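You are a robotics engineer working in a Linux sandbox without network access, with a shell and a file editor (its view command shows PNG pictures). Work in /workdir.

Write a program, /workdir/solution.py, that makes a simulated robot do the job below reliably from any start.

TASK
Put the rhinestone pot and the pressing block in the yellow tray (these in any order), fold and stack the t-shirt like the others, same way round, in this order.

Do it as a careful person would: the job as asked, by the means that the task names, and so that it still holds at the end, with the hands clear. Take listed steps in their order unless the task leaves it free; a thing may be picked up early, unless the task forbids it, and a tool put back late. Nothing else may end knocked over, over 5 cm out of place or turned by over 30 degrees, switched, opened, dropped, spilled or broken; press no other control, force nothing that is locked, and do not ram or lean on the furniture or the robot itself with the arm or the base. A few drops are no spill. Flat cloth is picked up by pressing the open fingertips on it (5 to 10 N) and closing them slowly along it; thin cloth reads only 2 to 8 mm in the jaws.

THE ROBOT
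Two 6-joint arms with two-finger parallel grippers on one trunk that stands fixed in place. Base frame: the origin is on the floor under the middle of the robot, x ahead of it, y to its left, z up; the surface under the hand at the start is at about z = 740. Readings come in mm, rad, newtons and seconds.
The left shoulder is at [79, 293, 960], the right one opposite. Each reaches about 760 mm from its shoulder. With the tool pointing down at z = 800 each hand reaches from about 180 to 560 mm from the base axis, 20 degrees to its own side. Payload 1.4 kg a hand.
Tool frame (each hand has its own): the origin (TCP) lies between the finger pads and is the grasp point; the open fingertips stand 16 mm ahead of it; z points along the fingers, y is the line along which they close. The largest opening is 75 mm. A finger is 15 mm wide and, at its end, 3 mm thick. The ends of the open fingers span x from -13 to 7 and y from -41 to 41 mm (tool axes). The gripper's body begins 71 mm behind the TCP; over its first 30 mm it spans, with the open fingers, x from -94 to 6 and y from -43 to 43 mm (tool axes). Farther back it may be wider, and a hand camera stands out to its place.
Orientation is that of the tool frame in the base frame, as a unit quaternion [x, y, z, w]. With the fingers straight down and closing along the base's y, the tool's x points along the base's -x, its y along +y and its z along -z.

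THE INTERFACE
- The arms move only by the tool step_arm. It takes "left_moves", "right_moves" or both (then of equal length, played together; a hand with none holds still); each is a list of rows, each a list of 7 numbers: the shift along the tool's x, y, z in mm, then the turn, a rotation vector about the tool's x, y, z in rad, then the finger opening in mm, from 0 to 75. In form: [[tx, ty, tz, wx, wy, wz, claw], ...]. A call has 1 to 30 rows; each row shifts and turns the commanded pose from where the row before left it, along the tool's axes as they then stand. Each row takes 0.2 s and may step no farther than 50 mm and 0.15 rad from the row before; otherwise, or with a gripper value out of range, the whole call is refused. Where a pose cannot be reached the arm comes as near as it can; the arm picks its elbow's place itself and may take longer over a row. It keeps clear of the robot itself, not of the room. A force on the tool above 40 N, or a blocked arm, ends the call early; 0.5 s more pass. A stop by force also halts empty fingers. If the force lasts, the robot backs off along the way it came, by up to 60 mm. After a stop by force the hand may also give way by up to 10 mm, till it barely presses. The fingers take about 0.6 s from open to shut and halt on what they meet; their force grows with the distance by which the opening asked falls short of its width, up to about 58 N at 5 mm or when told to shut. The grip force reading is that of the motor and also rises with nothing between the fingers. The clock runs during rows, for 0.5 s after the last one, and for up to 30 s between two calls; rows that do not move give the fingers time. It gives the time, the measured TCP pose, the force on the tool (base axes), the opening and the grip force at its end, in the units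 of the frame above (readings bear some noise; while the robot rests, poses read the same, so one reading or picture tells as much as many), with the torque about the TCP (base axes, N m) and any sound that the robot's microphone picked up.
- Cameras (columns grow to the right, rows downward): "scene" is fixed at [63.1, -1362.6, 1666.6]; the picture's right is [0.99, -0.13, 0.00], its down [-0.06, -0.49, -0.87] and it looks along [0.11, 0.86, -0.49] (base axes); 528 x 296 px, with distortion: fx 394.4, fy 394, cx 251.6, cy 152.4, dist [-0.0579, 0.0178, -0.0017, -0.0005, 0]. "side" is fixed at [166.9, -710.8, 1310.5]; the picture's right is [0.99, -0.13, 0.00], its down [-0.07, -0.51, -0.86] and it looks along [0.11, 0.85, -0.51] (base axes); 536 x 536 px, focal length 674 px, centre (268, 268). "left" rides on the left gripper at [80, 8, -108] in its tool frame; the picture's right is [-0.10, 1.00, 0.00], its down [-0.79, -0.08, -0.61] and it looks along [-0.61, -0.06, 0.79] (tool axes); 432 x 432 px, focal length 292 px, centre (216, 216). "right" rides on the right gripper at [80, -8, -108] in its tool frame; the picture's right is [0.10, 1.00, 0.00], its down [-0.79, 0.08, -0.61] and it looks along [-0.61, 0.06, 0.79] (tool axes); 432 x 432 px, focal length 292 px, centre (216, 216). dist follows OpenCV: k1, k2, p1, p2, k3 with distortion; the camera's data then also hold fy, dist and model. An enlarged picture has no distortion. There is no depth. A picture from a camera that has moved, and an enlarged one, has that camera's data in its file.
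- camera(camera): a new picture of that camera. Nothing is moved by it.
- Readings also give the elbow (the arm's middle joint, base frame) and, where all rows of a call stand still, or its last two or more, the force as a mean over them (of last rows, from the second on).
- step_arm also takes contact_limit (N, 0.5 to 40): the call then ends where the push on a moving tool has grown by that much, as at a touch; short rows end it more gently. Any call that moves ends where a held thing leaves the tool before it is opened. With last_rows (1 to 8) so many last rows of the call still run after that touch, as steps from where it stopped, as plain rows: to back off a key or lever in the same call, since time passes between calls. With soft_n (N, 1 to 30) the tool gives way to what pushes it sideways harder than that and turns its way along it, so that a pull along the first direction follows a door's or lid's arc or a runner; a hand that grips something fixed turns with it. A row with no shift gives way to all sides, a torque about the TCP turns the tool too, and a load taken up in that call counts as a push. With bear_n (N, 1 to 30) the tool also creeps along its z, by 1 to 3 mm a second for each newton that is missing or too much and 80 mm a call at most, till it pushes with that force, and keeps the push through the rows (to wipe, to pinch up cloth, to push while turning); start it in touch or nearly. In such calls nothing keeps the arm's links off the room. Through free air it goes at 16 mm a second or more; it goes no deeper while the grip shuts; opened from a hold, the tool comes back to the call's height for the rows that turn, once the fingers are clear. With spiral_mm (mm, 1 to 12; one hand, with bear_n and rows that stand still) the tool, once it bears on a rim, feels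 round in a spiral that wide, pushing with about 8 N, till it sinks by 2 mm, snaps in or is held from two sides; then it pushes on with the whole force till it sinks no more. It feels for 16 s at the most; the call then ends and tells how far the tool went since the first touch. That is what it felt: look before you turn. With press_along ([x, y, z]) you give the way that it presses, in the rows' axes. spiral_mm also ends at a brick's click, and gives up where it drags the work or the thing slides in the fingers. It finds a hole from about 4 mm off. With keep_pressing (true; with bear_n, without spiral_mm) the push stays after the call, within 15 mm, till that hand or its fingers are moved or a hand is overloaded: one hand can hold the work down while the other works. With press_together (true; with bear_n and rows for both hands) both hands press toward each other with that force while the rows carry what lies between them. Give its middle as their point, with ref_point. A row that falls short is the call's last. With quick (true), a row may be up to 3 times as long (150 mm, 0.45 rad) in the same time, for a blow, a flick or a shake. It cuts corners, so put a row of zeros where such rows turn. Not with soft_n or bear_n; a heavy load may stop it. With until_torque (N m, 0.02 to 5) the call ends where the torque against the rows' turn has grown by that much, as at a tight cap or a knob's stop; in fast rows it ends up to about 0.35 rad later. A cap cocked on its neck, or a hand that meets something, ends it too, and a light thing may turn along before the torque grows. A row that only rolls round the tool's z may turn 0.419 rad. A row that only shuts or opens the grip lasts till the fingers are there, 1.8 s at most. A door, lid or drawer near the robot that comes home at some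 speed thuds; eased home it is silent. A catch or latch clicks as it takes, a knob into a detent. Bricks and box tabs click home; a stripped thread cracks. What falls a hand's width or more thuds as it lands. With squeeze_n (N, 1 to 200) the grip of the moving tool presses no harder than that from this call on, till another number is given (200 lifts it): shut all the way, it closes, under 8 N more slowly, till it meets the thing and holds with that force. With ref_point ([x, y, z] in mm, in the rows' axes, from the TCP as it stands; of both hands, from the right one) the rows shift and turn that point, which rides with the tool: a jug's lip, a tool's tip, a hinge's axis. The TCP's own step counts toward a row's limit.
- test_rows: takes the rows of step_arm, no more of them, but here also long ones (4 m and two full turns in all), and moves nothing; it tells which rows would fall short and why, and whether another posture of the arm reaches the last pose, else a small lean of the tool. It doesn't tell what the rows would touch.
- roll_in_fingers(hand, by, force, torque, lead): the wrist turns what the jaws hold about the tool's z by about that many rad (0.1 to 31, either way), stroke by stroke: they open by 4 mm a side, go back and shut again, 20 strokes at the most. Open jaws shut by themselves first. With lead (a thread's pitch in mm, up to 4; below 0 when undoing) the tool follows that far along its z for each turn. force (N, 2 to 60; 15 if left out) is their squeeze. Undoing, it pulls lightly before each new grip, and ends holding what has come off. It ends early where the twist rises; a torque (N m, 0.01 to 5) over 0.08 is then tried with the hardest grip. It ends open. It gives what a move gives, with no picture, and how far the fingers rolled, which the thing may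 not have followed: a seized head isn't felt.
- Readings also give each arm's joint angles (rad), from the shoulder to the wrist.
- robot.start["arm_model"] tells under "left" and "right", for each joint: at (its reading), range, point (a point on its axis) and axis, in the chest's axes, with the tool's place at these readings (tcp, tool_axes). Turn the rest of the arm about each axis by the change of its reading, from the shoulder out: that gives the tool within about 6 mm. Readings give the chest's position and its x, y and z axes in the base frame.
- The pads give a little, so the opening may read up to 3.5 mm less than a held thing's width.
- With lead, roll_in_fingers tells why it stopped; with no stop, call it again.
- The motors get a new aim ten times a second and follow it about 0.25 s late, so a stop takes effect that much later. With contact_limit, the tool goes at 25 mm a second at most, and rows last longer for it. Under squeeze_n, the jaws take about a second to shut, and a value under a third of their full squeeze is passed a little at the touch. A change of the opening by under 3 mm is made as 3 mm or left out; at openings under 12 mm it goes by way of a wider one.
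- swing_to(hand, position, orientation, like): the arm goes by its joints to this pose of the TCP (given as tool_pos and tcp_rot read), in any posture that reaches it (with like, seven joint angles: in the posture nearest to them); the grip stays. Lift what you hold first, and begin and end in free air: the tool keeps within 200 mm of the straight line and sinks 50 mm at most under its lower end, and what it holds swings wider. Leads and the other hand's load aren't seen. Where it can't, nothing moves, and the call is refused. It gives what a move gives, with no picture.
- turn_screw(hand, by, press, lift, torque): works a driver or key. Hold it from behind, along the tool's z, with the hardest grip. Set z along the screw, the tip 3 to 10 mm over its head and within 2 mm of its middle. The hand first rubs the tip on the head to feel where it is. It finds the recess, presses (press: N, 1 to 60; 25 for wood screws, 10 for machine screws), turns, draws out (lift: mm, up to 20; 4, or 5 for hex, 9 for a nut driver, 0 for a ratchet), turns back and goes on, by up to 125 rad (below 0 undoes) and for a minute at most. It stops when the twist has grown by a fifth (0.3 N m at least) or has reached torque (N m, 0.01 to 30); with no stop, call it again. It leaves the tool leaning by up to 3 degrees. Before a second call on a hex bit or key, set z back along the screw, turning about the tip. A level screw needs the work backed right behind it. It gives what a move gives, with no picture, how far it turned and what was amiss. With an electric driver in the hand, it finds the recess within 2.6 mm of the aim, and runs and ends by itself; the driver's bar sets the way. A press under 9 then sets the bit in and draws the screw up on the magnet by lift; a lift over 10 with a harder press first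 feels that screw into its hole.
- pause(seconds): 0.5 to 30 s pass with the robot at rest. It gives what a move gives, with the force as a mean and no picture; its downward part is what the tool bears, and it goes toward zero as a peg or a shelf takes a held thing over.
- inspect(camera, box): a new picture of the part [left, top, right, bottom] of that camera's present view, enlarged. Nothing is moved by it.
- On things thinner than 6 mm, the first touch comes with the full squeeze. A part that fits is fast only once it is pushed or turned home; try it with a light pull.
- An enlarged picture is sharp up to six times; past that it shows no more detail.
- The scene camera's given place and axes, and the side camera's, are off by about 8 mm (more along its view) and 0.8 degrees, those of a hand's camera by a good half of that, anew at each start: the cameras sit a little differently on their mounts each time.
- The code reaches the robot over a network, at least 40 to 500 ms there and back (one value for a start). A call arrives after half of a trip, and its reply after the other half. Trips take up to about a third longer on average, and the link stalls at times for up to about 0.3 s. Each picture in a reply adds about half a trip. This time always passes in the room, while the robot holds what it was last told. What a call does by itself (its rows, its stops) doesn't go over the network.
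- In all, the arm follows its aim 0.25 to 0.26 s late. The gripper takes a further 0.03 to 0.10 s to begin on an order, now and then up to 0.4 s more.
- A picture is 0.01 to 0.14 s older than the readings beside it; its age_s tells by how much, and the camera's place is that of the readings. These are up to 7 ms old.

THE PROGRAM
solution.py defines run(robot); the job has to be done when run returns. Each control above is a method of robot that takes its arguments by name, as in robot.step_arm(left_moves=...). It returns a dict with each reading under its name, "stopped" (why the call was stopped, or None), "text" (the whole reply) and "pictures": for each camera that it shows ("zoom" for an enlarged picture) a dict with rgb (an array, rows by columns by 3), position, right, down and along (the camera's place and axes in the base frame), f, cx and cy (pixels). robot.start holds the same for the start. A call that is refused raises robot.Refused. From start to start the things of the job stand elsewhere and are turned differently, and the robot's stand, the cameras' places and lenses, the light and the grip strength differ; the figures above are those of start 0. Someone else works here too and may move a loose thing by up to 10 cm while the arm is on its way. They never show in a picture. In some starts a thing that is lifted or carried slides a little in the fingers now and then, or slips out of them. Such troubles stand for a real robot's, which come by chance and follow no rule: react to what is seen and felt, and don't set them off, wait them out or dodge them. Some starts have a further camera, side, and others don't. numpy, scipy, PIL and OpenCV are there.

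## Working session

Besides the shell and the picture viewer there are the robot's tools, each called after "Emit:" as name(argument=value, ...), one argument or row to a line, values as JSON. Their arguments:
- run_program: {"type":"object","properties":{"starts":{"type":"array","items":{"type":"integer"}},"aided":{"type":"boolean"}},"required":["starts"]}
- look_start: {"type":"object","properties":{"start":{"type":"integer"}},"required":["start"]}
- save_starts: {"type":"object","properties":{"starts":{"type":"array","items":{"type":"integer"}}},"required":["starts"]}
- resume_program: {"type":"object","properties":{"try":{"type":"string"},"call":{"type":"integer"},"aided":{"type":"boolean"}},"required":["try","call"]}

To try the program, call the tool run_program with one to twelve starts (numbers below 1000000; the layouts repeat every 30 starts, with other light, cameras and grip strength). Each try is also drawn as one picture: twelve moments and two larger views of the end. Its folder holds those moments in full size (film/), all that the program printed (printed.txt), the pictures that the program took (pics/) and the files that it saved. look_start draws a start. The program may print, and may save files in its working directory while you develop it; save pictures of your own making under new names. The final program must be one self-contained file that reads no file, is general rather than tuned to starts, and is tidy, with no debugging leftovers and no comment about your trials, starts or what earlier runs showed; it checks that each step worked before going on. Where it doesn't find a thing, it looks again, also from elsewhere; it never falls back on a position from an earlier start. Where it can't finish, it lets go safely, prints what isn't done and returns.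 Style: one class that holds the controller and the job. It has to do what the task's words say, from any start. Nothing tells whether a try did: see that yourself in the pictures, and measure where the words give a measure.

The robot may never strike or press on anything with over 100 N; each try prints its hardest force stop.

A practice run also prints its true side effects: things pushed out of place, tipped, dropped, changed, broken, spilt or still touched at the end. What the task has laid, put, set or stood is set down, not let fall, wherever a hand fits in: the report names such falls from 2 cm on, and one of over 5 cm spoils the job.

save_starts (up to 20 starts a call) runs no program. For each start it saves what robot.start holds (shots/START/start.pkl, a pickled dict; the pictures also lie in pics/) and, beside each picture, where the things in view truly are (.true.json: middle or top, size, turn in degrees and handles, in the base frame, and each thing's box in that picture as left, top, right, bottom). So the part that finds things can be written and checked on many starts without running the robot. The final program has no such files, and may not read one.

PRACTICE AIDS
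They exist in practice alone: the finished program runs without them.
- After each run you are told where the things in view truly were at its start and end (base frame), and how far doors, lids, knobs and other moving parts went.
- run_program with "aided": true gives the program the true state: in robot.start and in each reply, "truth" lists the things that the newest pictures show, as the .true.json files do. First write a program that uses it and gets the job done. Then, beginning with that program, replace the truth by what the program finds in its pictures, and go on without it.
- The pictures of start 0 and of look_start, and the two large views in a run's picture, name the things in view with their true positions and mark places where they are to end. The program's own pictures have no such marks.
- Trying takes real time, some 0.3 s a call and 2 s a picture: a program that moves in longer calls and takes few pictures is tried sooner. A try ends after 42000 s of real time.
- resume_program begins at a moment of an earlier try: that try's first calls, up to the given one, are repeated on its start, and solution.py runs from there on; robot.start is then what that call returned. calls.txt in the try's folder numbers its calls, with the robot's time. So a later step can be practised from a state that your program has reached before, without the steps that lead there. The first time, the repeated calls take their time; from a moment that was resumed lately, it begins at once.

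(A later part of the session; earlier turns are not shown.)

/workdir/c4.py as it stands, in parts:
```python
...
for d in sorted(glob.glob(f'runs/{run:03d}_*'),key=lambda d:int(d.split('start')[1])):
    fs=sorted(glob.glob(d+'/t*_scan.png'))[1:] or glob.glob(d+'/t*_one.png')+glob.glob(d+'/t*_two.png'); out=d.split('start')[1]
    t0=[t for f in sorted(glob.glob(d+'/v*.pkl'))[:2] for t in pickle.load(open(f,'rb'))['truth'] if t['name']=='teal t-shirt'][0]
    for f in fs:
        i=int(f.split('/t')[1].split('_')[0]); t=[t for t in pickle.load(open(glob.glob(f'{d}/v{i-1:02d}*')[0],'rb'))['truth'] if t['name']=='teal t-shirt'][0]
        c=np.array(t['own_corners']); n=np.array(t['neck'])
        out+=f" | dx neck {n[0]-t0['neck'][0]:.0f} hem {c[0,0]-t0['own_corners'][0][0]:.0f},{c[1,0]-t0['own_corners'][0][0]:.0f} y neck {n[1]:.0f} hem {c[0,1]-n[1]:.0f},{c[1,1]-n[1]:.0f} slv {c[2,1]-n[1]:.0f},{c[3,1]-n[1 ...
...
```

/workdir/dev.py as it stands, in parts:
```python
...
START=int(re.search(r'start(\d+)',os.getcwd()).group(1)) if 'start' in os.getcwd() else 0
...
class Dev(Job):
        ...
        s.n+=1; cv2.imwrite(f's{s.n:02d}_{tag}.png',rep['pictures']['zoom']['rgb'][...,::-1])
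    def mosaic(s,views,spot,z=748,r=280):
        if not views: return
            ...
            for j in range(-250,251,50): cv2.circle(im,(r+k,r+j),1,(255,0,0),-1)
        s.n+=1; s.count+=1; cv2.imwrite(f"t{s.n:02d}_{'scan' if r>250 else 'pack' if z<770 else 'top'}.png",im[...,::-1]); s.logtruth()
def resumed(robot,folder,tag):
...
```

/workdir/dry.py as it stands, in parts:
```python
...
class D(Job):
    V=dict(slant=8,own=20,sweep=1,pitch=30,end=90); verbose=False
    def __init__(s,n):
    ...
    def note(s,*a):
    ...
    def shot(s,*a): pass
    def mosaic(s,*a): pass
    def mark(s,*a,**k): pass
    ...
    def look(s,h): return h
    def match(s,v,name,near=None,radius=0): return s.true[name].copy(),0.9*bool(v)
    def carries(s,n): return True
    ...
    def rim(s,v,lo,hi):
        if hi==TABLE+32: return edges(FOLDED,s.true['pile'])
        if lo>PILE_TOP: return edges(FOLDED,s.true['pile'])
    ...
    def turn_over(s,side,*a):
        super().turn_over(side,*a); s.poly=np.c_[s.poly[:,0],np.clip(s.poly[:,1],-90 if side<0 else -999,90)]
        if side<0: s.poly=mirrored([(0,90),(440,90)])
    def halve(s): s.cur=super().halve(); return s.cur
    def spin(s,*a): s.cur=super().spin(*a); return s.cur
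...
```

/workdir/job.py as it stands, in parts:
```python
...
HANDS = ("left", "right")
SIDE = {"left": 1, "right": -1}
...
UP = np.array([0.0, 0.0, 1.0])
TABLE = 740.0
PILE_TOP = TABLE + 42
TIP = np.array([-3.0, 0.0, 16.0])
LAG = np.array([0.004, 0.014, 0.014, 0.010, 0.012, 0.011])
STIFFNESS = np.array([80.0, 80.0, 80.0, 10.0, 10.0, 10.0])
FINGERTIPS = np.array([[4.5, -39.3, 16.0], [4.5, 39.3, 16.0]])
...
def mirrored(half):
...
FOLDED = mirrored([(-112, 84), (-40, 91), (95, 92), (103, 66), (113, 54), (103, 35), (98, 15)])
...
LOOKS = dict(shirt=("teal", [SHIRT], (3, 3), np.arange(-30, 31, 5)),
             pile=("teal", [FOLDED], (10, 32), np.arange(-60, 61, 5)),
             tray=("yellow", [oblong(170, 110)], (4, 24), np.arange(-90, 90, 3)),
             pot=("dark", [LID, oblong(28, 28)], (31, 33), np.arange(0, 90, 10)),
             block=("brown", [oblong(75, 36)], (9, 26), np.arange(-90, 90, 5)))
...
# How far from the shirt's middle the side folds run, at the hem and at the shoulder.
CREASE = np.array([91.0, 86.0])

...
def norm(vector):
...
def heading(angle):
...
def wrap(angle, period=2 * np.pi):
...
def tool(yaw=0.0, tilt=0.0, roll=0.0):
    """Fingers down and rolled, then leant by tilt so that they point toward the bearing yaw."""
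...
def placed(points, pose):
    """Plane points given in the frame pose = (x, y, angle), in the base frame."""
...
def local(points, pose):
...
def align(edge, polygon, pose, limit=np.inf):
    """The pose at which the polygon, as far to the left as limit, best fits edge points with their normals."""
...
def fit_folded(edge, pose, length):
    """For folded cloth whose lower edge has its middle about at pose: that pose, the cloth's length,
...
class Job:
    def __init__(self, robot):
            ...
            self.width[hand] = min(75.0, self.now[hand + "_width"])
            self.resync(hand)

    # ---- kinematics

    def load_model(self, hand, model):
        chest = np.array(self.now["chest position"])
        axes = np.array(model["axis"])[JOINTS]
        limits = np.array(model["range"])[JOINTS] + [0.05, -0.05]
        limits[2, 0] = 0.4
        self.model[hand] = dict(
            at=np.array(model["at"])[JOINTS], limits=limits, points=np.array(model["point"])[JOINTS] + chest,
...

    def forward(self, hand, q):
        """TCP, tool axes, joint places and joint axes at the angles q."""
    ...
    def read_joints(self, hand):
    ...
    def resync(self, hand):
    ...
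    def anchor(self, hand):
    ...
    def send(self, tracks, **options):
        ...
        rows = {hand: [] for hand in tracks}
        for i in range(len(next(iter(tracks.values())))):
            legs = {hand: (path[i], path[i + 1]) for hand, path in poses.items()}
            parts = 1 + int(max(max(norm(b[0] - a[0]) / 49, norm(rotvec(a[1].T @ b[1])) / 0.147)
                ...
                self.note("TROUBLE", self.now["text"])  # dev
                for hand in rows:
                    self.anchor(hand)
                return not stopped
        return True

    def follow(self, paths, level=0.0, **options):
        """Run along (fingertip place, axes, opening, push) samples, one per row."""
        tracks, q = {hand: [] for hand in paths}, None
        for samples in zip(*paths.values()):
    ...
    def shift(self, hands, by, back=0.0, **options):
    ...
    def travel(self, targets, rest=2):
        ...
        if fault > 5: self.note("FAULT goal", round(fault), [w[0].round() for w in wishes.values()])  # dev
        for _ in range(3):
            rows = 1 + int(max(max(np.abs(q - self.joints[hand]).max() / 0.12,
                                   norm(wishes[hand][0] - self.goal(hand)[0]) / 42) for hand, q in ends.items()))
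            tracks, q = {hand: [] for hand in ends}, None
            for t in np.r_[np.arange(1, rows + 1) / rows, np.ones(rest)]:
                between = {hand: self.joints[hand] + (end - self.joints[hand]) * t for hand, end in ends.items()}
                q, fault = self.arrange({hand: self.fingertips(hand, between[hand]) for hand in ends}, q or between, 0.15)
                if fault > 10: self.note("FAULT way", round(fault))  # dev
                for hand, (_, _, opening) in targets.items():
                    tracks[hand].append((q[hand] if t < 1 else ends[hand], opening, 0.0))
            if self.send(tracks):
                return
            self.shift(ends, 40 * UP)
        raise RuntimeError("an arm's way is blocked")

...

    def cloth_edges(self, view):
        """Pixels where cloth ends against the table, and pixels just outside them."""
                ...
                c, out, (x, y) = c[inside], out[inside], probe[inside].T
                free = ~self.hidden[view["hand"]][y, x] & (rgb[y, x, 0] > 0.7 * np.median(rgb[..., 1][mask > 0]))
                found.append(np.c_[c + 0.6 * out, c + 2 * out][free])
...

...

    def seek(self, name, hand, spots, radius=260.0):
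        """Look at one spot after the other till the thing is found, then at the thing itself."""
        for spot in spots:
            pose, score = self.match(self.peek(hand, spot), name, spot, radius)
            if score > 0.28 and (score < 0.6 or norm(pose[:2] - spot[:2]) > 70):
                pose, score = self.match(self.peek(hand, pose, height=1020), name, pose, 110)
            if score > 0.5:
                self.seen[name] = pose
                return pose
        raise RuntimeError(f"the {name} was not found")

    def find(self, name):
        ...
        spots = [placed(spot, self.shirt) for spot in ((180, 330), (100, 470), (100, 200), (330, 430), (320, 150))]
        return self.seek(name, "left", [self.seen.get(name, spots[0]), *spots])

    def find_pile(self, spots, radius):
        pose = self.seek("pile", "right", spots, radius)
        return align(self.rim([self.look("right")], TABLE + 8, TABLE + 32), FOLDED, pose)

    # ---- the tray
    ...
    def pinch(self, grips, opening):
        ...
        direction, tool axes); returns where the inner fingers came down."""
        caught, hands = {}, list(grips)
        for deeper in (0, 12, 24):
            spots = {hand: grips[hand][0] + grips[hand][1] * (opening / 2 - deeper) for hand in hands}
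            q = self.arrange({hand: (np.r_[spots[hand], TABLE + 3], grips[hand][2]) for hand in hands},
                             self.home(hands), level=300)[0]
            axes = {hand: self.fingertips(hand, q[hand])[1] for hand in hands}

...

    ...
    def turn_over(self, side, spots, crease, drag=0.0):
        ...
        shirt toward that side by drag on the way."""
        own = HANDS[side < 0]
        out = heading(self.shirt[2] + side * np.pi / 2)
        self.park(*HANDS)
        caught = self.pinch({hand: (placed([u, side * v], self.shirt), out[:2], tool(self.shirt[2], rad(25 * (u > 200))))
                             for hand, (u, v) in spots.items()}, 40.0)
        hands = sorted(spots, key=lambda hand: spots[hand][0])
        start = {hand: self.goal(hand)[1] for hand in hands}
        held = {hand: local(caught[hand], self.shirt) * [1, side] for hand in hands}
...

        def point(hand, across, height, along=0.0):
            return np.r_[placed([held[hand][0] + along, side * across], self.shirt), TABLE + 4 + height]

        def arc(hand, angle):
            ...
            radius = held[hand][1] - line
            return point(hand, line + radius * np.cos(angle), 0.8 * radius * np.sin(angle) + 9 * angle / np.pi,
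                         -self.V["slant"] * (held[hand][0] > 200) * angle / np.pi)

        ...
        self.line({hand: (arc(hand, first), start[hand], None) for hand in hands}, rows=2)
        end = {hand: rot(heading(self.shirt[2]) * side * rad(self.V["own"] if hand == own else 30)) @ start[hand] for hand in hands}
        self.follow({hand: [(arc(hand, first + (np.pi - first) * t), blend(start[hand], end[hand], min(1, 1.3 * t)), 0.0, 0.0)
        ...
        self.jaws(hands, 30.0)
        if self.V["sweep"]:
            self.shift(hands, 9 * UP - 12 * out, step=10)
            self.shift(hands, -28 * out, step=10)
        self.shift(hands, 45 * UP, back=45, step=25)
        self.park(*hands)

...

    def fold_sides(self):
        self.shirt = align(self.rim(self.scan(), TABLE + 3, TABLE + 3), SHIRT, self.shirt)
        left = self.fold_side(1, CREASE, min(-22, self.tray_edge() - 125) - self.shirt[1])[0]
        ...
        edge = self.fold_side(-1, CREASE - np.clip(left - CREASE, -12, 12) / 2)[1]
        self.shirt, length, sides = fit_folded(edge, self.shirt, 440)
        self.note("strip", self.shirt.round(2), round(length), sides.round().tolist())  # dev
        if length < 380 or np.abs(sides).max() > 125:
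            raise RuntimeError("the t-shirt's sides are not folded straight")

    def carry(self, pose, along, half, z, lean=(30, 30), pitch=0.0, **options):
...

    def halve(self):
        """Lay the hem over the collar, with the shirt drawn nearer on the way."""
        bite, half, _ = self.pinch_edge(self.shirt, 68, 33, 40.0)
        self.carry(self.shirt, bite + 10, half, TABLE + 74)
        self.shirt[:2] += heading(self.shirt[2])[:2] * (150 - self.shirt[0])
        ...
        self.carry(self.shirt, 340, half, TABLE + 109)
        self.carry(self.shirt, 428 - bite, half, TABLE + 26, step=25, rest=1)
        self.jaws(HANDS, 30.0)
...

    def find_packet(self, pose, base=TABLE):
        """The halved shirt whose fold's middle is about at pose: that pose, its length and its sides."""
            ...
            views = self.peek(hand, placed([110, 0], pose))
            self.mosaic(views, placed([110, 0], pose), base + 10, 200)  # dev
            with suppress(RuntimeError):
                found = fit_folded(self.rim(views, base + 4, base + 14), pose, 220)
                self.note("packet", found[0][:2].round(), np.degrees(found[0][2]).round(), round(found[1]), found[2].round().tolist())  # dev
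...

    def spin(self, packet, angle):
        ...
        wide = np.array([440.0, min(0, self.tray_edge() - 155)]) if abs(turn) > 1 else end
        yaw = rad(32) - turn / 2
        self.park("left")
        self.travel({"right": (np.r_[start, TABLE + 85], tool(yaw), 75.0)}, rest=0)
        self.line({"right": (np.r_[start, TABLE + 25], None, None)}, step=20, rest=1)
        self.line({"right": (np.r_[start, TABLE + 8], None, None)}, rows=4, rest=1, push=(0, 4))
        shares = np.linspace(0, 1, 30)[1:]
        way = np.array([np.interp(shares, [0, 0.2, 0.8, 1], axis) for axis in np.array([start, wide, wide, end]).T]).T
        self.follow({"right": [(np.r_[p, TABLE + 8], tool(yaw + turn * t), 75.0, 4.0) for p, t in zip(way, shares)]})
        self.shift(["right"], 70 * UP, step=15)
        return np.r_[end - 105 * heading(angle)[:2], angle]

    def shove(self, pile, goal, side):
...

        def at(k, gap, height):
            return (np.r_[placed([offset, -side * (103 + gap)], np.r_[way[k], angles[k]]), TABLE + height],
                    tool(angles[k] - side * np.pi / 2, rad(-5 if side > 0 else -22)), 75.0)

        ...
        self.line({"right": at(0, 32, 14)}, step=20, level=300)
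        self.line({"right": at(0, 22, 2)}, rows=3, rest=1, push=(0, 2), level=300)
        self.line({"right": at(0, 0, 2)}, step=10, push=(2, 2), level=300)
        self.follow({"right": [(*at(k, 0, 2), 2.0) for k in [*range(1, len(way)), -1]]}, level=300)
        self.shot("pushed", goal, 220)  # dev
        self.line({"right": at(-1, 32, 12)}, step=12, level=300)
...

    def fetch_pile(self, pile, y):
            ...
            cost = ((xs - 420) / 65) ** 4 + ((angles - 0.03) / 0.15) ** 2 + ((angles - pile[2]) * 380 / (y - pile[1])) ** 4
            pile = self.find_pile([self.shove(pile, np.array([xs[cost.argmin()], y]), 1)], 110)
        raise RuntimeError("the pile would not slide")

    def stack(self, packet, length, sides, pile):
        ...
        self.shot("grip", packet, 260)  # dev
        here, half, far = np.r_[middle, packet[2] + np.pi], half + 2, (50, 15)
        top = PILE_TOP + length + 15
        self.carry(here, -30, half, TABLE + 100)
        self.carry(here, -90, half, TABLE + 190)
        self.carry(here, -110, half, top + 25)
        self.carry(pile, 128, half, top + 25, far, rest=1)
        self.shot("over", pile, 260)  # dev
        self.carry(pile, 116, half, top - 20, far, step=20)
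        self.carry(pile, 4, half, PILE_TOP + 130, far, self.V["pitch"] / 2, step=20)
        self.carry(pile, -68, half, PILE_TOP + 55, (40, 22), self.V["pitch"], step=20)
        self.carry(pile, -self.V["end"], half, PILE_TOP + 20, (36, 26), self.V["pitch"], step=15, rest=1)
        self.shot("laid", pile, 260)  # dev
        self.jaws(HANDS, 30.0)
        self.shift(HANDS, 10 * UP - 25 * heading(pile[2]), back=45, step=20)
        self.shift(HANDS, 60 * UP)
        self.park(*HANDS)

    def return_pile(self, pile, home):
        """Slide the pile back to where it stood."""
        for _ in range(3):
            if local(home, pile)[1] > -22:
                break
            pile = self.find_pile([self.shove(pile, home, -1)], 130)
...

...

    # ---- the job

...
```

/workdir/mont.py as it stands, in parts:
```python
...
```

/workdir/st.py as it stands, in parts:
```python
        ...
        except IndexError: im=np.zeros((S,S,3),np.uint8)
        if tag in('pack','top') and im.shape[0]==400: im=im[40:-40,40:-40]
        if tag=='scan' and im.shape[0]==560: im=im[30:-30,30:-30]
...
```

```bash
cd /workdir && cp job.py old/job_017.py && cat > e2.py <<'E'
import pickle,glob,numpy as np,re
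from job import *
import job
from mont import load
np.set_printoptions(suppress=True,precision=2,linewidth=200)
class R: pass
r=R(); r.start=load(2); j=Job(r)
q=j.model['left']['at'].copy()
for e in np.arange(0.1,0.75,0.05):
    q[2]=e; P=j.forward('left',q)[2]; print(round(e,2),round(norm(P[3]-P[1]),1),end='; ')
print()
j.note=lambda *a:0
for d in sorted(glob.glob('runs/017_*'),key=lambda d:int(d.split('start')[1])):
    tops=glob.glob(d+'/t*_top.png')
    if not tops: continue
    i0=min(int(f.split('/t')[1].split('_')[0]) for f in tops)
    for f in sorted(glob.glob(d+'/v*_right.pkl')):
        i=int(f.split('/v')[1].split('_')[0])
        if i<i0-1: continue
        v=pickle.load(open(f,'rb')); j.hidden['right']=v['hidden']; v['rgb']=cv2.GaussianBlur(v['rgb'].astype(np.float32),(0,0),0.8)
        P=[(t['centre'][:2],t['yaw']+90) for t in v['truth'] if t['name'].startswith('folded')]
        if not P or v['position'][2]<1090: continue
        near=np.r_[P[0][0],rad(P[0][1])]
        out=f"{d[9:]} v{i} z{v['position'][2]:.0f} true {P[0]}"
        for hs in ((10,32),(10,60)):
            LOOKS['pile']=("teal",[FOLDED],hs,np.arange(-40,41,5))
            p,s=j.match([v],'pile',near,130); out+=f" | {(p-near)[:2].round()} {np.degrees(p-near)[2]:.0f} s{s:.2f}"
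        try:
            a=align(j.rim([v],TABLE+8,TABLE+52),FOLDED,p); out+=f" || {(a-near)[:2].round()} {np.degrees(a-near)[2]:.0f}"
        except RuntimeError: out+=' fail'
        print(out)
E
python e2.py
```

```text
0.1 515.0; 0.15 515.7; 0.2 516.2; 0.25 516.3; 0.3 516.0; 0.35 515.5; 0.4 514.6; 0.45 513.4; 0.5 511.9; 0.55 510.1; 0.6 507.9; 0.65 505.5; 0.7 502.7; 
start0 v62 z1135 true ([351.0, -268.0], -7.0) | [ 19. -32.] -18 s0.48 | [  4. -22.] -18 s0.53 || [  8. -29.] -18
start0 v65 z1135 true ([402.0, -565.0], 15.0) | [ 28. -25.] -15 s0.52 | [  3. -15.] -5 s0.57 || [ 4. -5.] -2
start1 v58 z1121 true ([488.0, -217.0], 9.0) | [ 7. -8.] -4 s0.55 | [ -8. -13.] 1 s0.59 || [ 0. -7.] -1
start1 v61 z1119 true ([476.0, -441.0], -19.0) | [ 4. -9.] -1 s0.51 | [-11. -14.] -6 s0.61 || [-4. -9.] -0
start2 v59 z1127 true ([486.0, -226.0], 9.0) | [128.   1.] -9 s0.53 | [ 99. -29.] -29 s0.59 || [112. -24.] -31
start2 v62 z1130 true ([485.0, -516.0], -8.0) | [-5. -9.] -2 s0.64 | [-0. -4.] -2 s0.49 || [-0. -3.] 1
start2 v63 z1130 true ([485.0, -516.0], -8.0) | [-5. -9.] -2 s0.64 | [-0. -4.] -2 s0.50 || [-0. -3.] 1
start2 v64 z1127 true ([485.0, -516.0], -8.0) | [-5. -4.] -2 s0.63 | [ 5. -4.] -2 s0.48 || [ 1. -1.] 1
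start3 v61 z1134 true ([494.0, -245.0], 13.0) | [26. 15.] 2 s0.57 | [11. 10.] 2 s0.71 || [18.  4.] 4
start3 v64 z1133 true ([514.0, -407.0], 1.0) | [ 36. -23.] 39 s0.52 | [16.  7.] 4 s0.67 || [25.  3.] 5
start5 v59 z1138 true ([436.0, -237.0], 3.0) | [14. -3.] 2 s0.54 | [  4. -13.] -8 s0.55 || [  9. -10.] -1
start5 v62 z1139 true ([443.0, -473.0], -7.0) | [12. -7.] -3 s0.54 | [ -3. -12.] -8 s0.56 || [ 7. -9.] -2
start7 v60 z1135 true ([407.0, -266.0], 4.0) | [ 3. -4.] 1 s0.51 | [-8. -9.] -4 s0.60 || [-6. -6.] -3
start7 v63 z1131 true ([477.0, -542.0], 11.0) | [  8. -13.] -1 s0.45 | [-12. -13.] -1 s0.51 || [ 4. -7.] -1
start10 v61 z1120 true ([432.0, -225.0], 2.0) | [38. 10.] 3 s0.53 | [13. -0.] 3 s0.67 || [16. -0.] -1
start10 v64 z1120 true ([467.0, -487.0], 2.0) | [ 43. -18.] -7 s0.52 | [18. -3.] 3 s0.67 || [19. -4.] -1
start10 v68 z1120 true ([440.0, -497.0], 9.0) | [30. -3.] 6 s0.54 | [15. -3.] -4 s0.68 || [16. -5.] -1
start10 v72 z1121 true ([435.0, -497.0], 8.0) | [35. -3.] 7 s0.53 | [15. -8.] 2 s0.67 || [16. -6.] -1
start13 v60 z1134 true ([505.0, -232.0], 10.0) | [125.  17.] 5 s0.67 | [105.  12.] -5 s0.61 || [134.  22.] 1
start13 v63 z1131 true ([506.0, -427.0], -16.0) | [124. -33.] 11 s0.65 | [104. -33.] 6 s0.60 || [131. -41.] 4
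start16 v61 z1136 true ([500.0, -234.0], 13.0) | [ 25. -11.] 2 s0.54 | [ 10. -16.] -3 s0.56 || [ 13. -12.] 0
start16 v64 z1137 true ([506.0, -466.0], -11.0) | [ 19. -14.] 6 s0.46 | [ -1. -19.] -4 s0.54 || [  5. -14.] 1
start19 v60 z1134 true ([456.0, -241.0], 3.0) | [19.  6.] 2 s0.58 | [4. 1.] 2 s0.70 || [ 1. -0.] -0
start19 v63 z1132 true ([493.0, -422.0], 9.0) | [17.  7.] 6 s0.58 | [7. 2.] 6 s0.68 || [3. 5.] 3
start19 v67 z1135 true ([461.0, -448.0], 21.0) | [19.  8.] 4 s0.60 | [4. 3.] 4 s0.72 || [2. 4.] 1
start19 v68 z1135 true ([461.0, -448.0], 21.0) | [19.  8.] 4 s0.60 | [4. 3.] 4 s0.72 || [2. 4.] 1
start20 v66 z1121 true ([346.0, -274.0], -10.0) | [ 34. -16.] 5 s0.58 | [ -6. -11.] 0 s0.71 || [  3. -13.] -6
start20 v69 z1122 true ([371.0, -511.0], 15.0) | [39. -4.] 0 s0.60 | [-6. -9.] 0 s0.74 || [-9. -4.] -1
start20 v70 z1122 true ([371.0, -511.0], 15.0) | [39. -4.] 0 s0.59 | [-6. -9.] 0 s0.74 || [-9. -4.] -1
start20 v72 z1123 true ([364.0, -514.0], 16.0) | [36. -1.] -1 s0.59 | [-4. -6.] 4 s0.74 || [-9. -4.] -0
start20 v73 z1123 true ([364.0, -514.0], 16.0) | [36. -1.] -1 s0.59 | [-4. -6.] 4 s0.74 || [-9. -4.] -0
start20 v75 z1123 true ([357.0, -518.0], 17.0) | [33.  3.] -2 s0.59 | [-2. -2.] 3 s0.74 || [-9. -4.] -0
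start20 v76 z1123 true ([357.0, -518.0], 17.0) | [33.  3.] -2 s0.60 | [-2. -2.] 3 s0.74 || [-10.  -4.] 0
```

```bash
cd /workdir && python - <<'E'
s=open('job.py').read()
def rep(a,b,n=1):
    global s
    assert s.count(a)==n,(s.count(a),a)
    s=s.replace(a,b)
rep("limits[2, 0] = 0.4\n","limits[2, 0] = ELBOW\n")
rep("TIP = np.array([-3.0, 0.0, 16.0])\n","TIP = np.array([-3.0, 0.0, 16.0])\nELBOW = 0.55\n")
rep('''        self.resync(hand)
        with suppress(self.robot.Refused):
            self.now = self.robot.swing_to(hand=hand, position=list(self.now[hand + "_tool_pos"]),
                                           orientation=list(self.now[hand + "_tcp_rot"]),
                                           like=list(self.now[hand + "_joint angles"]))
''','''        self.resync(hand)
        like = list(self.now[hand + "_joint angles"])
        like[3] = max(like[3], ELBOW)
        with suppress(self.robot.Refused):
            self.now = self.robot.swing_to(hand=hand, position=list(self.now[hand + "_tool_pos"]),
                                           orientation=list(self.now[hand + "_tcp_rot"]), like=like)
        self.joints[hand] = self.read_joints(hand)
''')
rep('''        for i in range(len(next(iter(tracks.values())))):
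''','''        count = len(next(iter(tracks.values())))
        for i in range(count):
''')
rep('''                for hand in rows:
                    self.anchor(hand)
                return not stopped
''','''                for hand in rows:
                    self.anchor(hand)
                if stopped or count == 1:
                    return not stopped
                reached = np.argmin([sum(norm(track[i][0] - self.joints[hand]) for hand, track in tracks.items())
                                     for i in range(count)])
                return self.send({hand: track[min(reached + 2, count - 1):] for hand, track in tracks.items()}, **options)
''')
rep('''             pile=("teal", [FOLDED], (10, 32), np.arange(-60, 61, 5)),
''','''             pile=("teal", [FOLDED], (10, 32), np.arange(-45, 46, 5)),
             stack=("teal", [FOLDED], (10, 56), np.arange(-45, 46, 5)),
''')
rep('''    def seek(self, name, hand, spots, radius=260.0):
        """Look at one spot after the other till the thing is found, then at the thing itself."""
        for spot in spots:
            pose, score = self.match(self.peek(hand, spot), name, spot, radius)
            if score > 0.28 and (score < 0.6 or norm(pose[:2] - spot[:2]) > 70):
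                pose, score = self.match(self.peek(hand, pose, height=1020), name, pose, 110)
            if score > 0.5:
                self.seen[name] = pose
                return pose
        raise RuntimeError(f"the {name} was not found")
''','''    def seek(self, name, hand, spots, radius, height, good):
        """Look at one spot after the other till the thing is found, then at the thing itself from a height."""
        for spot in spots:
            views = self.peek(hand, spot)
            pose, score = self.match(views, name, spot, radius)
            if score > 0.28 and (score < good + 0.1 or norm(pose[:2] - spot[:2]) > 70):
                views = self.peek(hand, pose, height=height)
                pose, score = self.match(views, name, pose, 110)
            if score > good:
                return pose, views
        raise RuntimeError(f"the {name} was not found")
''')
rep('''        return self.seek(name, "left", [self.seen.get(name, spots[0]), *spots])

    def find_pile(self, spots, radius):
        pose = self.seek("pile", "right", spots, radius)
        return align(self.rim([self.look("right")], TABLE + 8, TABLE + 32), FOLDED, pose)
''','''        self.seen[name] = self.seek(name, "left", [self.seen.get(name, spots[0]), *spots], 260, 1020, 0.5)[0]

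    def find_pile(self, name, spots, radius):
        """The pose of the pile, or of the stack that it is with the t-shirt on it, and its outline."""
        pose, views = self.seek(name, "right", spots, radius, 1130, 0.42)
        self.mosaic(views, pose, PILE_TOP + 10 + 20 * (name == "stack"), 200, name)  # dev
        edge = self.rim(views, *(TABLE + np.array(LOOKS[name][2]) - 2))
        return align(edge, FOLDED, pose), edge
''')
rep("CREASE = np.array([91.0, 86.0])","CREASE = np.array([95.0, 86.0])")
rep('''            spots = {hand: grips[hand][0] + grips[hand][1] * (opening / 2 - deeper) for hand in hands}
''','''            spots = {hand: grips[hand][0] + grips[hand][1] * (opening / 2 - deeper)
                     + np.clip(middle - grips[hand][0], -50, 50) * deeper / 120 for hand in hands}
''')
rep('''        caught, hands = {}, list(grips)
''','''        caught, hands = {}, list(grips)
        middle = np.mean([grip[0] for grip in grips.values()], 0)
''')
rep('''        own = HANDS[side < 0]
        out = heading(self.shirt[2] + side * np.pi / 2)
        self.park(*HANDS)
        caught = self.pinch({hand: (placed([u, side * v], self.shirt), out[:2], tool(self.shirt[2], rad(25 * (u > 200))))
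                             for hand, (u, v) in spots.items()}, 40.0)
''','''        out = heading(self.shirt[2] + side * np.pi / 2)
        places = {hand: placed([u, side * v], self.shirt) for hand, (u, v) in spots.items()}
        self.park(*HANDS)
        caught = self.pinch({hand: (place, out[:2], tool(self.shirt[2], rad(np.interp(place[0], [520, 630], [0, 25]))))
                             for hand, place in places.items()}, 40.0)
''')
rep('''        def point(hand, across, height, along=0.0):
            return np.r_[placed([held[hand][0] + along, side * across], self.shirt), TABLE + 4 + height]
''','''        def point(hand, across, height):
            return np.r_[placed([held[hand][0], side * across], self.shirt), TABLE + 4 + height]
''')
rep('''0.8 * radius * np.sin(angle) + 9 * angle / np.pi,
                         -self.V["slant"] * (held[hand][0] > 200) * angle / np.pi)''','''0.8 * radius * np.sin(angle) + 9 * angle / np.pi)''')
rep('''rad(self.V["own"] if hand == own else 30)) @''','''rad(30 * (SIDE[hand] != side))) @''')
rep('''        if self.V["sweep"]:
            self.shift(hands, 9 * UP - 12 * out, step=10)
            self.shift(hands, -28 * out, step=10)
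''','''        self.shift(hands, 9 * UP - 12 * out, step=10)
        self.shift(hands, -28 * out, step=10)
''')
rep('''        self.shirt, length, sides = fit_folded(edge, self.shirt, 440)
        self.note("strip", self.shirt.round(2), round(length), sides.round().tolist())  # dev
        if length < 380 or np.abs(sides).max() > 125:
            raise RuntimeError("the t-shirt's sides are not folded straight")
''','''        for _ in range(3):
            self.shirt, length, sides = fit_folded(edge, self.shirt, 440)
            self.note("strip", self.shirt.round(2), round(length), sides.round().tolist())  # dev
            if length < 380 or np.abs(sides).max() > 125:
                raise RuntimeError("the t-shirt's sides are not folded straight")
            if self.shirt[0] > 236:
                return np.abs(sides[:, 0]).mean()
            ahead = 262 - self.shirt[0]
            self.rub([placed([335 + ahead * t, 0], self.shirt) for t in np.linspace(0, 1, 8)], [self.shirt[2]] * 8, 6)
            self.shirt[:2] = placed([ahead - 8, 0], self.shirt)
            edge = self.rim(self.scan(), TABLE + 4, TABLE + 9)
        raise RuntimeError("the t-shirt's hem is too near to be pinched")
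''')
rep('''    def fold_sides(self):
''','''    def rub(self, way, yaws, thickness):
        """Press the right hand's open fingers on the cloth, and take it along a way over the table."""
        self.park("left")
        self.travel({"right": (np.r_[way[0], TABLE + 85], tool(yaws[0]), 75.0)}, rest=0)
        self.line({"right": (np.r_[way[0], TABLE + 25], None, None)}, step=20, rest=1)
        self.line({"right": (np.r_[way[0], TABLE + thickness], None, None)}, rows=4, rest=1, push=(0, 4))
        self.follow({"right": [(np.r_[p, TABLE + thickness], tool(yaw), 75.0, 4.0) for p, yaw in zip(way, yaws)]})
        self.shift(["right"], 70 * UP, step=15)

    def fold_sides(self):
        """Fold both sides in and leave the hem where both hands get at it; returns half its width."""
''')
rep('''    def halve(self):
        """Lay the hem over the collar, with the shirt drawn nearer on the way."""
        bite, half, _ = self.pinch_edge(self.shirt, 68, 33, 40.0)
''','''    def halve(self, half):
        """Lay the hem over the collar, with the shirt drawn nearer on the way."""
        bite, half, _ = self.pinch_edge(self.shirt, max(58, half - 24), 33, 40.0)
''')
rep("self.carry(self.shirt, 428 - bite,","self.carry(self.shirt, 438 - bite,")
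rep('''        yaw = rad(32) - turn / 2
        self.park("left")
        self.travel({"right": (np.r_[start, TABLE + 85], tool(yaw), 75.0)}, rest=0)
        self.line({"right": (np.r_[start, TABLE + 25], None, None)}, step=20, rest=1)
        self.line({"right": (np.r_[start, TABLE + 8], None, None)}, rows=4, rest=1, push=(0, 4))
        shares = np.linspace(0, 1, 30)[1:]
''','''        shares = np.linspace(0, 1, 30)
''')
rep('''        self.follow({"right": [(np.r_[p, TABLE + 8], tool(yaw + turn * t), 75.0, 4.0) for p, t in zip(way, shares)]})
        self.shift(["right"], 70 * UP, step=15)
''','''        self.rub(way, rad(32) + turn * (shares - 0.5), 8)
''')
rep("rad(-5 if side > 0 else -22)), 75.0)","rad(-5)), 75.0)")
rep('''        self.line({"right": at(0, 22, 2)}, rows=3, rest=1, push=(0, 2), level=300)
        self.line({"right": at(0, 0, 2)}, step=10, push=(2, 2), level=300)
        self.follow({"right": [(*at(k, 0, 2), 2.0) for k in [*range(1, len(way)), -1]]}, level=300)
''','''        self.line({"right": at(0, 22, 4)}, rows=3, rest=1, push=(0, 1), level=300)
        self.line({"right": at(0, 0, 4)}, step=10, push=(1, 1), level=300)
        self.follow({"right": [(*at(k, 0, 4), 1.0) for k in range(1, len(way))]}, level=300)
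        self.line({"right": at(-1, 0, 10)}, rows=2, rest=2, level=300)
''')
rep('''            pile = self.find_pile([self.shove(pile, np.array([xs[cost.argmin()], y]), 1)], 110)
''','''            pile = self.find_pile("pile", [self.shove(pile, np.array([xs[cost.argmin()], y]), 1), pile], 110)[0]
''')
a=s.index("        here, half, far = np.r_[middle"); b=s.index("    def return_pile")
s=s[:a]+'''        here, half, far = np.r_[middle, packet[2] + np.pi], half + 2, (50, 15)
        pile = np.r_[placed([0, -local(middle, packet)[1]], pile), pile[2]]
        self.note("off middle", local(middle, packet).round())  # dev
        top = PILE_TOP + length + 15
        self.carry(here, -30, half, TABLE + 100)
        self.carry(here, -90, half, TABLE + 190)
        self.carry(here, -110, half, top + 20)
        self.carry(pile, self.V["far"] + 10, half, top + 20, far, rest=1)
        self.shot("over", pile, 260)  # dev
        self.carry(pile, self.V["far"], half, top - 20, far, step=20)
        self.carry(pile, self.V["far"] - 110, half, PILE_TOP + 130, far, 15, step=20)
        self.carry(pile, 22 - self.V["end"], half, PILE_TOP + 55, (40, 22), 30, step=20)
        self.carry(pile, -self.V["end"], half, PILE_TOP + 20, (36, 26), 30, step=15, rest=1)
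        self.shot("laid", pile, 260)  # dev
        self.jaws(HANDS, 30.0)
        if self.V["sweep"]:
            self.shift(HANDS, 4 * UP - 30 * heading(pile[2]), step=10)
        self.shift(HANDS, 10 * UP - 25 * heading(pile[2]), back=45, step=20)
        self.shift(HANDS, 60 * UP)
        self.park(*HANDS)

'''+s[b:]
a=s.index("    def return_pile"); b=s.index("    # ---- the job")
s=s[:a]+'''    def return_pile(self, name, pile, home):
        """Slide the pile back to where it stood; returns its pose and its outline."""
        spots = [pile, home]
        for _ in range(4):
            pile, edge = self.find_pile(name, spots, 130)
            self.note("pile at", pile[:2].round(), np.degrees(pile[2]).round(), "home", home[:2].round(), np.degrees(home[2]).round())  # dev
            if local(home, pile)[1] > -22:
                break
            spots = [self.shove(pile, home, -1), pile]
        if norm(pile[:2] - home[:2]) > 48 or abs(pile[2] - home[2]) > rad(28):
            raise RuntimeError("the pile is not back in its place")
        return pile, edge

    def fold_and_stack(self):
        spots = [placed(spot, self.shirt) for spot in ((200, -390), (200, -550), (380, -450))]
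        self.mark("stowed", spots=spots)  # dev
        half = self.fold_sides()
        self.mark("strip", spots=spots, half=half)  # dev
        packet = self.find_packet(self.halve(half))[0]
        self.mark("halved", packet=packet, spots=spots)  # dev
        home = self.find_pile("pile", spots, 170)[0]
        for _ in range(3):
            packet, length, sides = self.find_packet(self.spin(packet, np.pi))
            if abs(wrap(packet[2] - np.pi)) < rad(18):
                break
        else:
            raise RuntimeError("the t-shirt would not turn round")
        name, pile = "pile", home
        try:
            pile = self.fetch_pile(home, placed([110, 0], packet)[1] - 240)
            packet, length, sides = self.find_packet(packet)
            self.mark("ready", packet=packet, length=length, sides=sides, pile=pile, place=home)  # dev
            self.stack(packet, length, sides, pile)
            name = "stack"
        finally:
            self.release()
            pile, edge = self.return_pile(name, pile, home)
        beyond = (np.abs(local(edge, pile)) - [115, 95]).max(1)
        self.note("beyond", np.percentile(beyond[beyond < 100], [50, 90, 97]).round())  # dev
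        if np.percentile(beyond[beyond < 100], 97) > 25:
            raise RuntimeError("the t-shirt hangs over the edge of the pile")

'''+s[b:]
rep('''    def find_packet(self, pose, base=TABLE):''','''    def find_packet(self, pose):''')
rep("self.mosaic(views, placed([110, 0], pose), base + 10, 200)","self.mosaic(views, placed([110, 0], pose), TABLE + 10, 200, 'pack')")
rep("self.rim(views, base + 4, base + 14)","self.rim(views, TABLE + 4, TABLE + 14)")
open('job.py','w').write(s)
d=open('dev.py').read()
d=d.replace("def mosaic(s,views,spot,z=748,r=280):","def mosaic(s,views,spot,z=748,r=280,tag='scan'):").replace('''{'scan' if r>250 else 'pack' if z<770 else 'top'}.png"''','''{tag}.png"''')
open('dev.py','w').write(d)
d=open('dry.py').read()
d=d.replace("V=dict(slant=8,own=20,sweep=1,pitch=30,end=90)","V=dict(far=104,sweep=1,end=94)").replace("if hi==TABLE+32: return","if hi>TABLE+25: return").replace("return s.true[name].copy(),0.9*bool(v)","return s.true['pile' if name=='stack' else name].copy(),0.9*bool(v)").replace("def halve(s): s.cur=super().halve()","def halve(s,h): s.cur=super().halve(h)").replace("        if side<0: s.poly=mirrored([(0,90),(440,90)])","        if side<0: s.poly=mirrored([(0,84),(440,90)]); s.shirt[0]-=18")
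open('dry.py','w').write(d)
d=open('st.py').read().replace("('pack','top')","('pack','top','stack','pile')"); open('st.py','w').write(d)
E
(python dry.py 0 2 4 6 8 10 12 14 16 18 20 22 24 26 28 > /tmp/d0.txt 2>&1 &) ; python dry.py 1 3 5 7 9 11 13 15 17 19 21 23 25 27 29 > /tmp/d1.txt 2>&1; sleep 15; cat /tmp/d0.txt /tmp/d1.txt | cut -c1-170 | head -120
```

```text
0 pile [ 419. -584.] 28.0 -> [ 353. -245.] -6.0
2 shove JUMP right 0.44
2 pile [ 494. -527.] -7.0 -> [ 488. -205.] 9.0
4 pile [ 416. -431.] -7.0 -> [ 426. -205.] 2.0
6 pile [ 470. -454.] 24.0 -> [ 413. -205.] 2.0
8 pile [ 460. -500.] 0.0 -> [ 452. -205.] 3.0
10 pile [ 455. -500.] 4.0 -> [ 440. -205.] 2.0
12 pile [ 460. -515.] -4.0 -> [ 462. -245.] 3.0
14 pile [ 446. -502.] 18.0 -> [ 394. -205.] 2.0
16 shove JUMP right 0.44
16 pile [ 519. -469.] -6.0 -> [ 503. -205.] 13.0
18 pile [ 460. -500.] 0.0 -> [ 456. -251.] 2.0
20 pile [ 373. -548.] 21.0 -> [ 341. -245.] -9.0
22 pile [ 460. -500.] 0.0 -> [ 452. -205.] 3.0
24 pile [ 460. -500.] 0.0 -> [ 452. -205.] 3.0
26 pile [ 404. -428.] 9.0 -> [ 384. -205.] 1.0
28 pile [ 460. -500.] 0.0 -> [ 456. -245.] 2.0
1 pile [ 472. -455.] -16.0 -> [ 492. -205.] 7.0
3 pile [ 509. -414.] -6.0 -> [ 502. -205.] 10.0
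5 pile [ 439. -488.] -4.0 -> [ 444. -205.] 2.0
7 pile [ 474. -576.] 22.0 -> [ 404. -245.] 2.0
9 pile [ 393. -489.] 2.0 -> [ 386. -205.] 1.0
11 pile [ 460. -500.] 0.0 -> [ 452. -205.] 3.0
13 pile [ 502. -451.] -10.0 -> [ 502. -205.] 10.0
15 pile [ 460. -500.] 0.0 -> [ 452. -205.] 3.0
17 pile [ 460. -500.] 0.0 -> [ 452. -205.] 3.0
19 pile [ 491. -462.] 11.0 -> [ 459. -205.] 3.0
21 shove JUMP right 0.43
21 pile [ 494. -537.] -3.0 -> [ 484. -245.] 7.0
23 pile [ 460. -500.] 0.0 -> [ 452. -205.] 3.0
25 pile [ 457. -516.] -1.0 -> [ 455. -245.] 2.0
27 pile [ 460. -500.] 0.0 -> [ 452. -205.] 3.0
29 pile [ 460. -500.] 0.0 -> [ 456. -245.] 2.0
```

```bash
cd /workdir && cat > e3.py <<'E'
import pickle,glob,numpy as np,re,inspect,textwrap
from job import *
import job
from mont import load
np.set_printoptions(suppress=True,precision=2,linewidth=200)
class R: pass
r=R(); r.start=load(2); j=Job(r); j.note=lambda *a:0
src=textwrap.dedent(inspect.getsource(Job.cloth_edges))
def ld(f):
    v=pickle.load(open(f,'rb')); j.hidden[v['hand']]=v['hidden']; v['rgb']=cv2.GaussianBlur(v['rgb'].astype(np.float32),(0,0),0.8); return v
for d in sorted(glob.glob('runs/017_*'),key=lambda d:int(d.split('start')[1])):
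    sc=sorted(int(f.split('/t')[1].split('_')[0]) for f in glob.glob(d+'/t*_scan.png'))
    flat=pickle.load(open(d+'/stowed.pkl','rb'))['shirt']; prior=pickle.load(open(d+'/strip.pkl','rb'))['shirt']
    vs=[ld(glob.glob(f'{d}/v{sc[-1]-k:02d}_*')[0]) for k in (2,1)]; v0=ld(glob.glob(f'{d}/v{sc[0]-1:02d}_*')[0])
    T=lambda v:np.array([t for t in v['truth'] if t['name']=='teal t-shirt'][0]['own_corners'])[:2]
    true=T(vs[1])[:,0].mean()-T(v0)[:,0].mean()+flat[0]
    out=f"{d[9:]} flat {flat[0]:.0f} true hem {true:.0f} z{T(vs[1])[:,2]} used {prior[0]:.0f}"
    for th in (0.7,0.5,0.3):
        g=dict(job.__dict__); exec(src.replace('> 0.7 *',f'> {th} *'),g); Job.cloth_edges=g['cloth_edges']
        e=j.rim(vs,TABLE+4,TABLE+9); p,L,s=fit_folded(e,prior+[12,0,0],440)
        n=((local(e[:,2:],p*[0,0,1])[:,0]<-.7)&(np.abs(local(e,p))<[30,70]).all(1)).sum()
        out+=f" | {p[0]:.0f} L{L:.0f} n{n} w{np.abs(s).mean(0).round()}"
    print(out)
E
python e3.py
```

```text
start0 flat 209 true hem 206 z[753. 764.] used 193 | 205 L420 n8 w[84. 85.] | 191 L434 n62 w[83. 86.] | 191 L434 n95 w[83. 86.]
start1 flat 258 true hem 233 z[753. 754.] used 231 | 231 L429 n57 w[90. 88.] | 230 L429 n103 w[90. 88.] | 230 L429 n103 w[90. 88.]
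start2 flat 303 true hem 287 z[768. 762.] used 284 | 284 L427 n86 w[85. 89.] | 284 L427 n97 w[85. 89.] | 284 L427 n97 w[85. 89.]
start3 flat 210 true hem 205 z[767. 761.] used 196 | 196 L426 n44 w[97. 99.] | 196 L426 n72 w[97. 99.] | 195 L426 n89 w[97. 99.]
start5 flat 265 true hem 240 z[756. 757.] used 240 | 252 L421 n17 w[89. 82.] | 245 L427 n78 w[89. 82.] | 245 L427 n104 w[89. 82.]
start6 flat 313 true hem 307 z[766. 761.] used 310 | 310 L418 n97 w[81. 88.] | 310 L418 n97 w[81. 88.] | 310 L418 n97 w[81. 88.]
start7 flat 311 true hem 299 z[759. 758.] used 300 | 300 L421 n84 w[83. 92.] | 300 L421 n84 w[83. 92.] | 300 L421 n84 w[83. 92.]
start10 flat 220 true hem 214 z[760. 756.] used 203 | 215 L419 n19 w[89. 83.] | 206 L428 n56 w[89. 83.] | 206 L427 n92 w[89. 83.]
start13 flat 256 true hem 241 z[761. 760.] used 240 | 240 L426 n63 w[88. 84.] | 240 L426 n92 w[88. 84.] | 240 L426 n104 w[88. 84.]
start16 flat 320 true hem 314 z[762. 762.] used 319 | 319 L420 n105 w[84. 87.] | 319 L420 n105 w[84. 87.] | 319 L420 n105 w[84. 87.]
start19 flat 203 true hem 199 z[754. 755.] used 192 | 192 L425 n89 w[90. 84.] | 192 L425 n89 w[90. 84.] | 192 L425 n89 w[90. 84.]
start20 flat 203 true hem 195 z[753. 765.] used 199 | 210 L411 n9 w[79. 95.] | 193 L428 n51 w[78. 95.] | 194 L427 n64 w[78. 95.]
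```

```bash
cd /workdir && sed -i 's/rgb\[y, x, 0\] > 0.7 \* np.median/rgb[y, x, 0] > 0.5 * np.median/' job.py && cat > t.py <<'E'
def run(robot):
    k=[0,2,3,4,6,9,12,14,16,19,21,26].index(START)
    Dev.V=dict(far=(106,98)[k//2%2],sweep=k%2,end=94)
    d=Dev(robot); d.note(Dev.V)
    try: d.work()
    except Exception: d.note(traceback.format_exc()); print('CRASH')
E
cat job.py dev.py t.py > solution.py && python -c "import solution"
```

```text
(no output)
```

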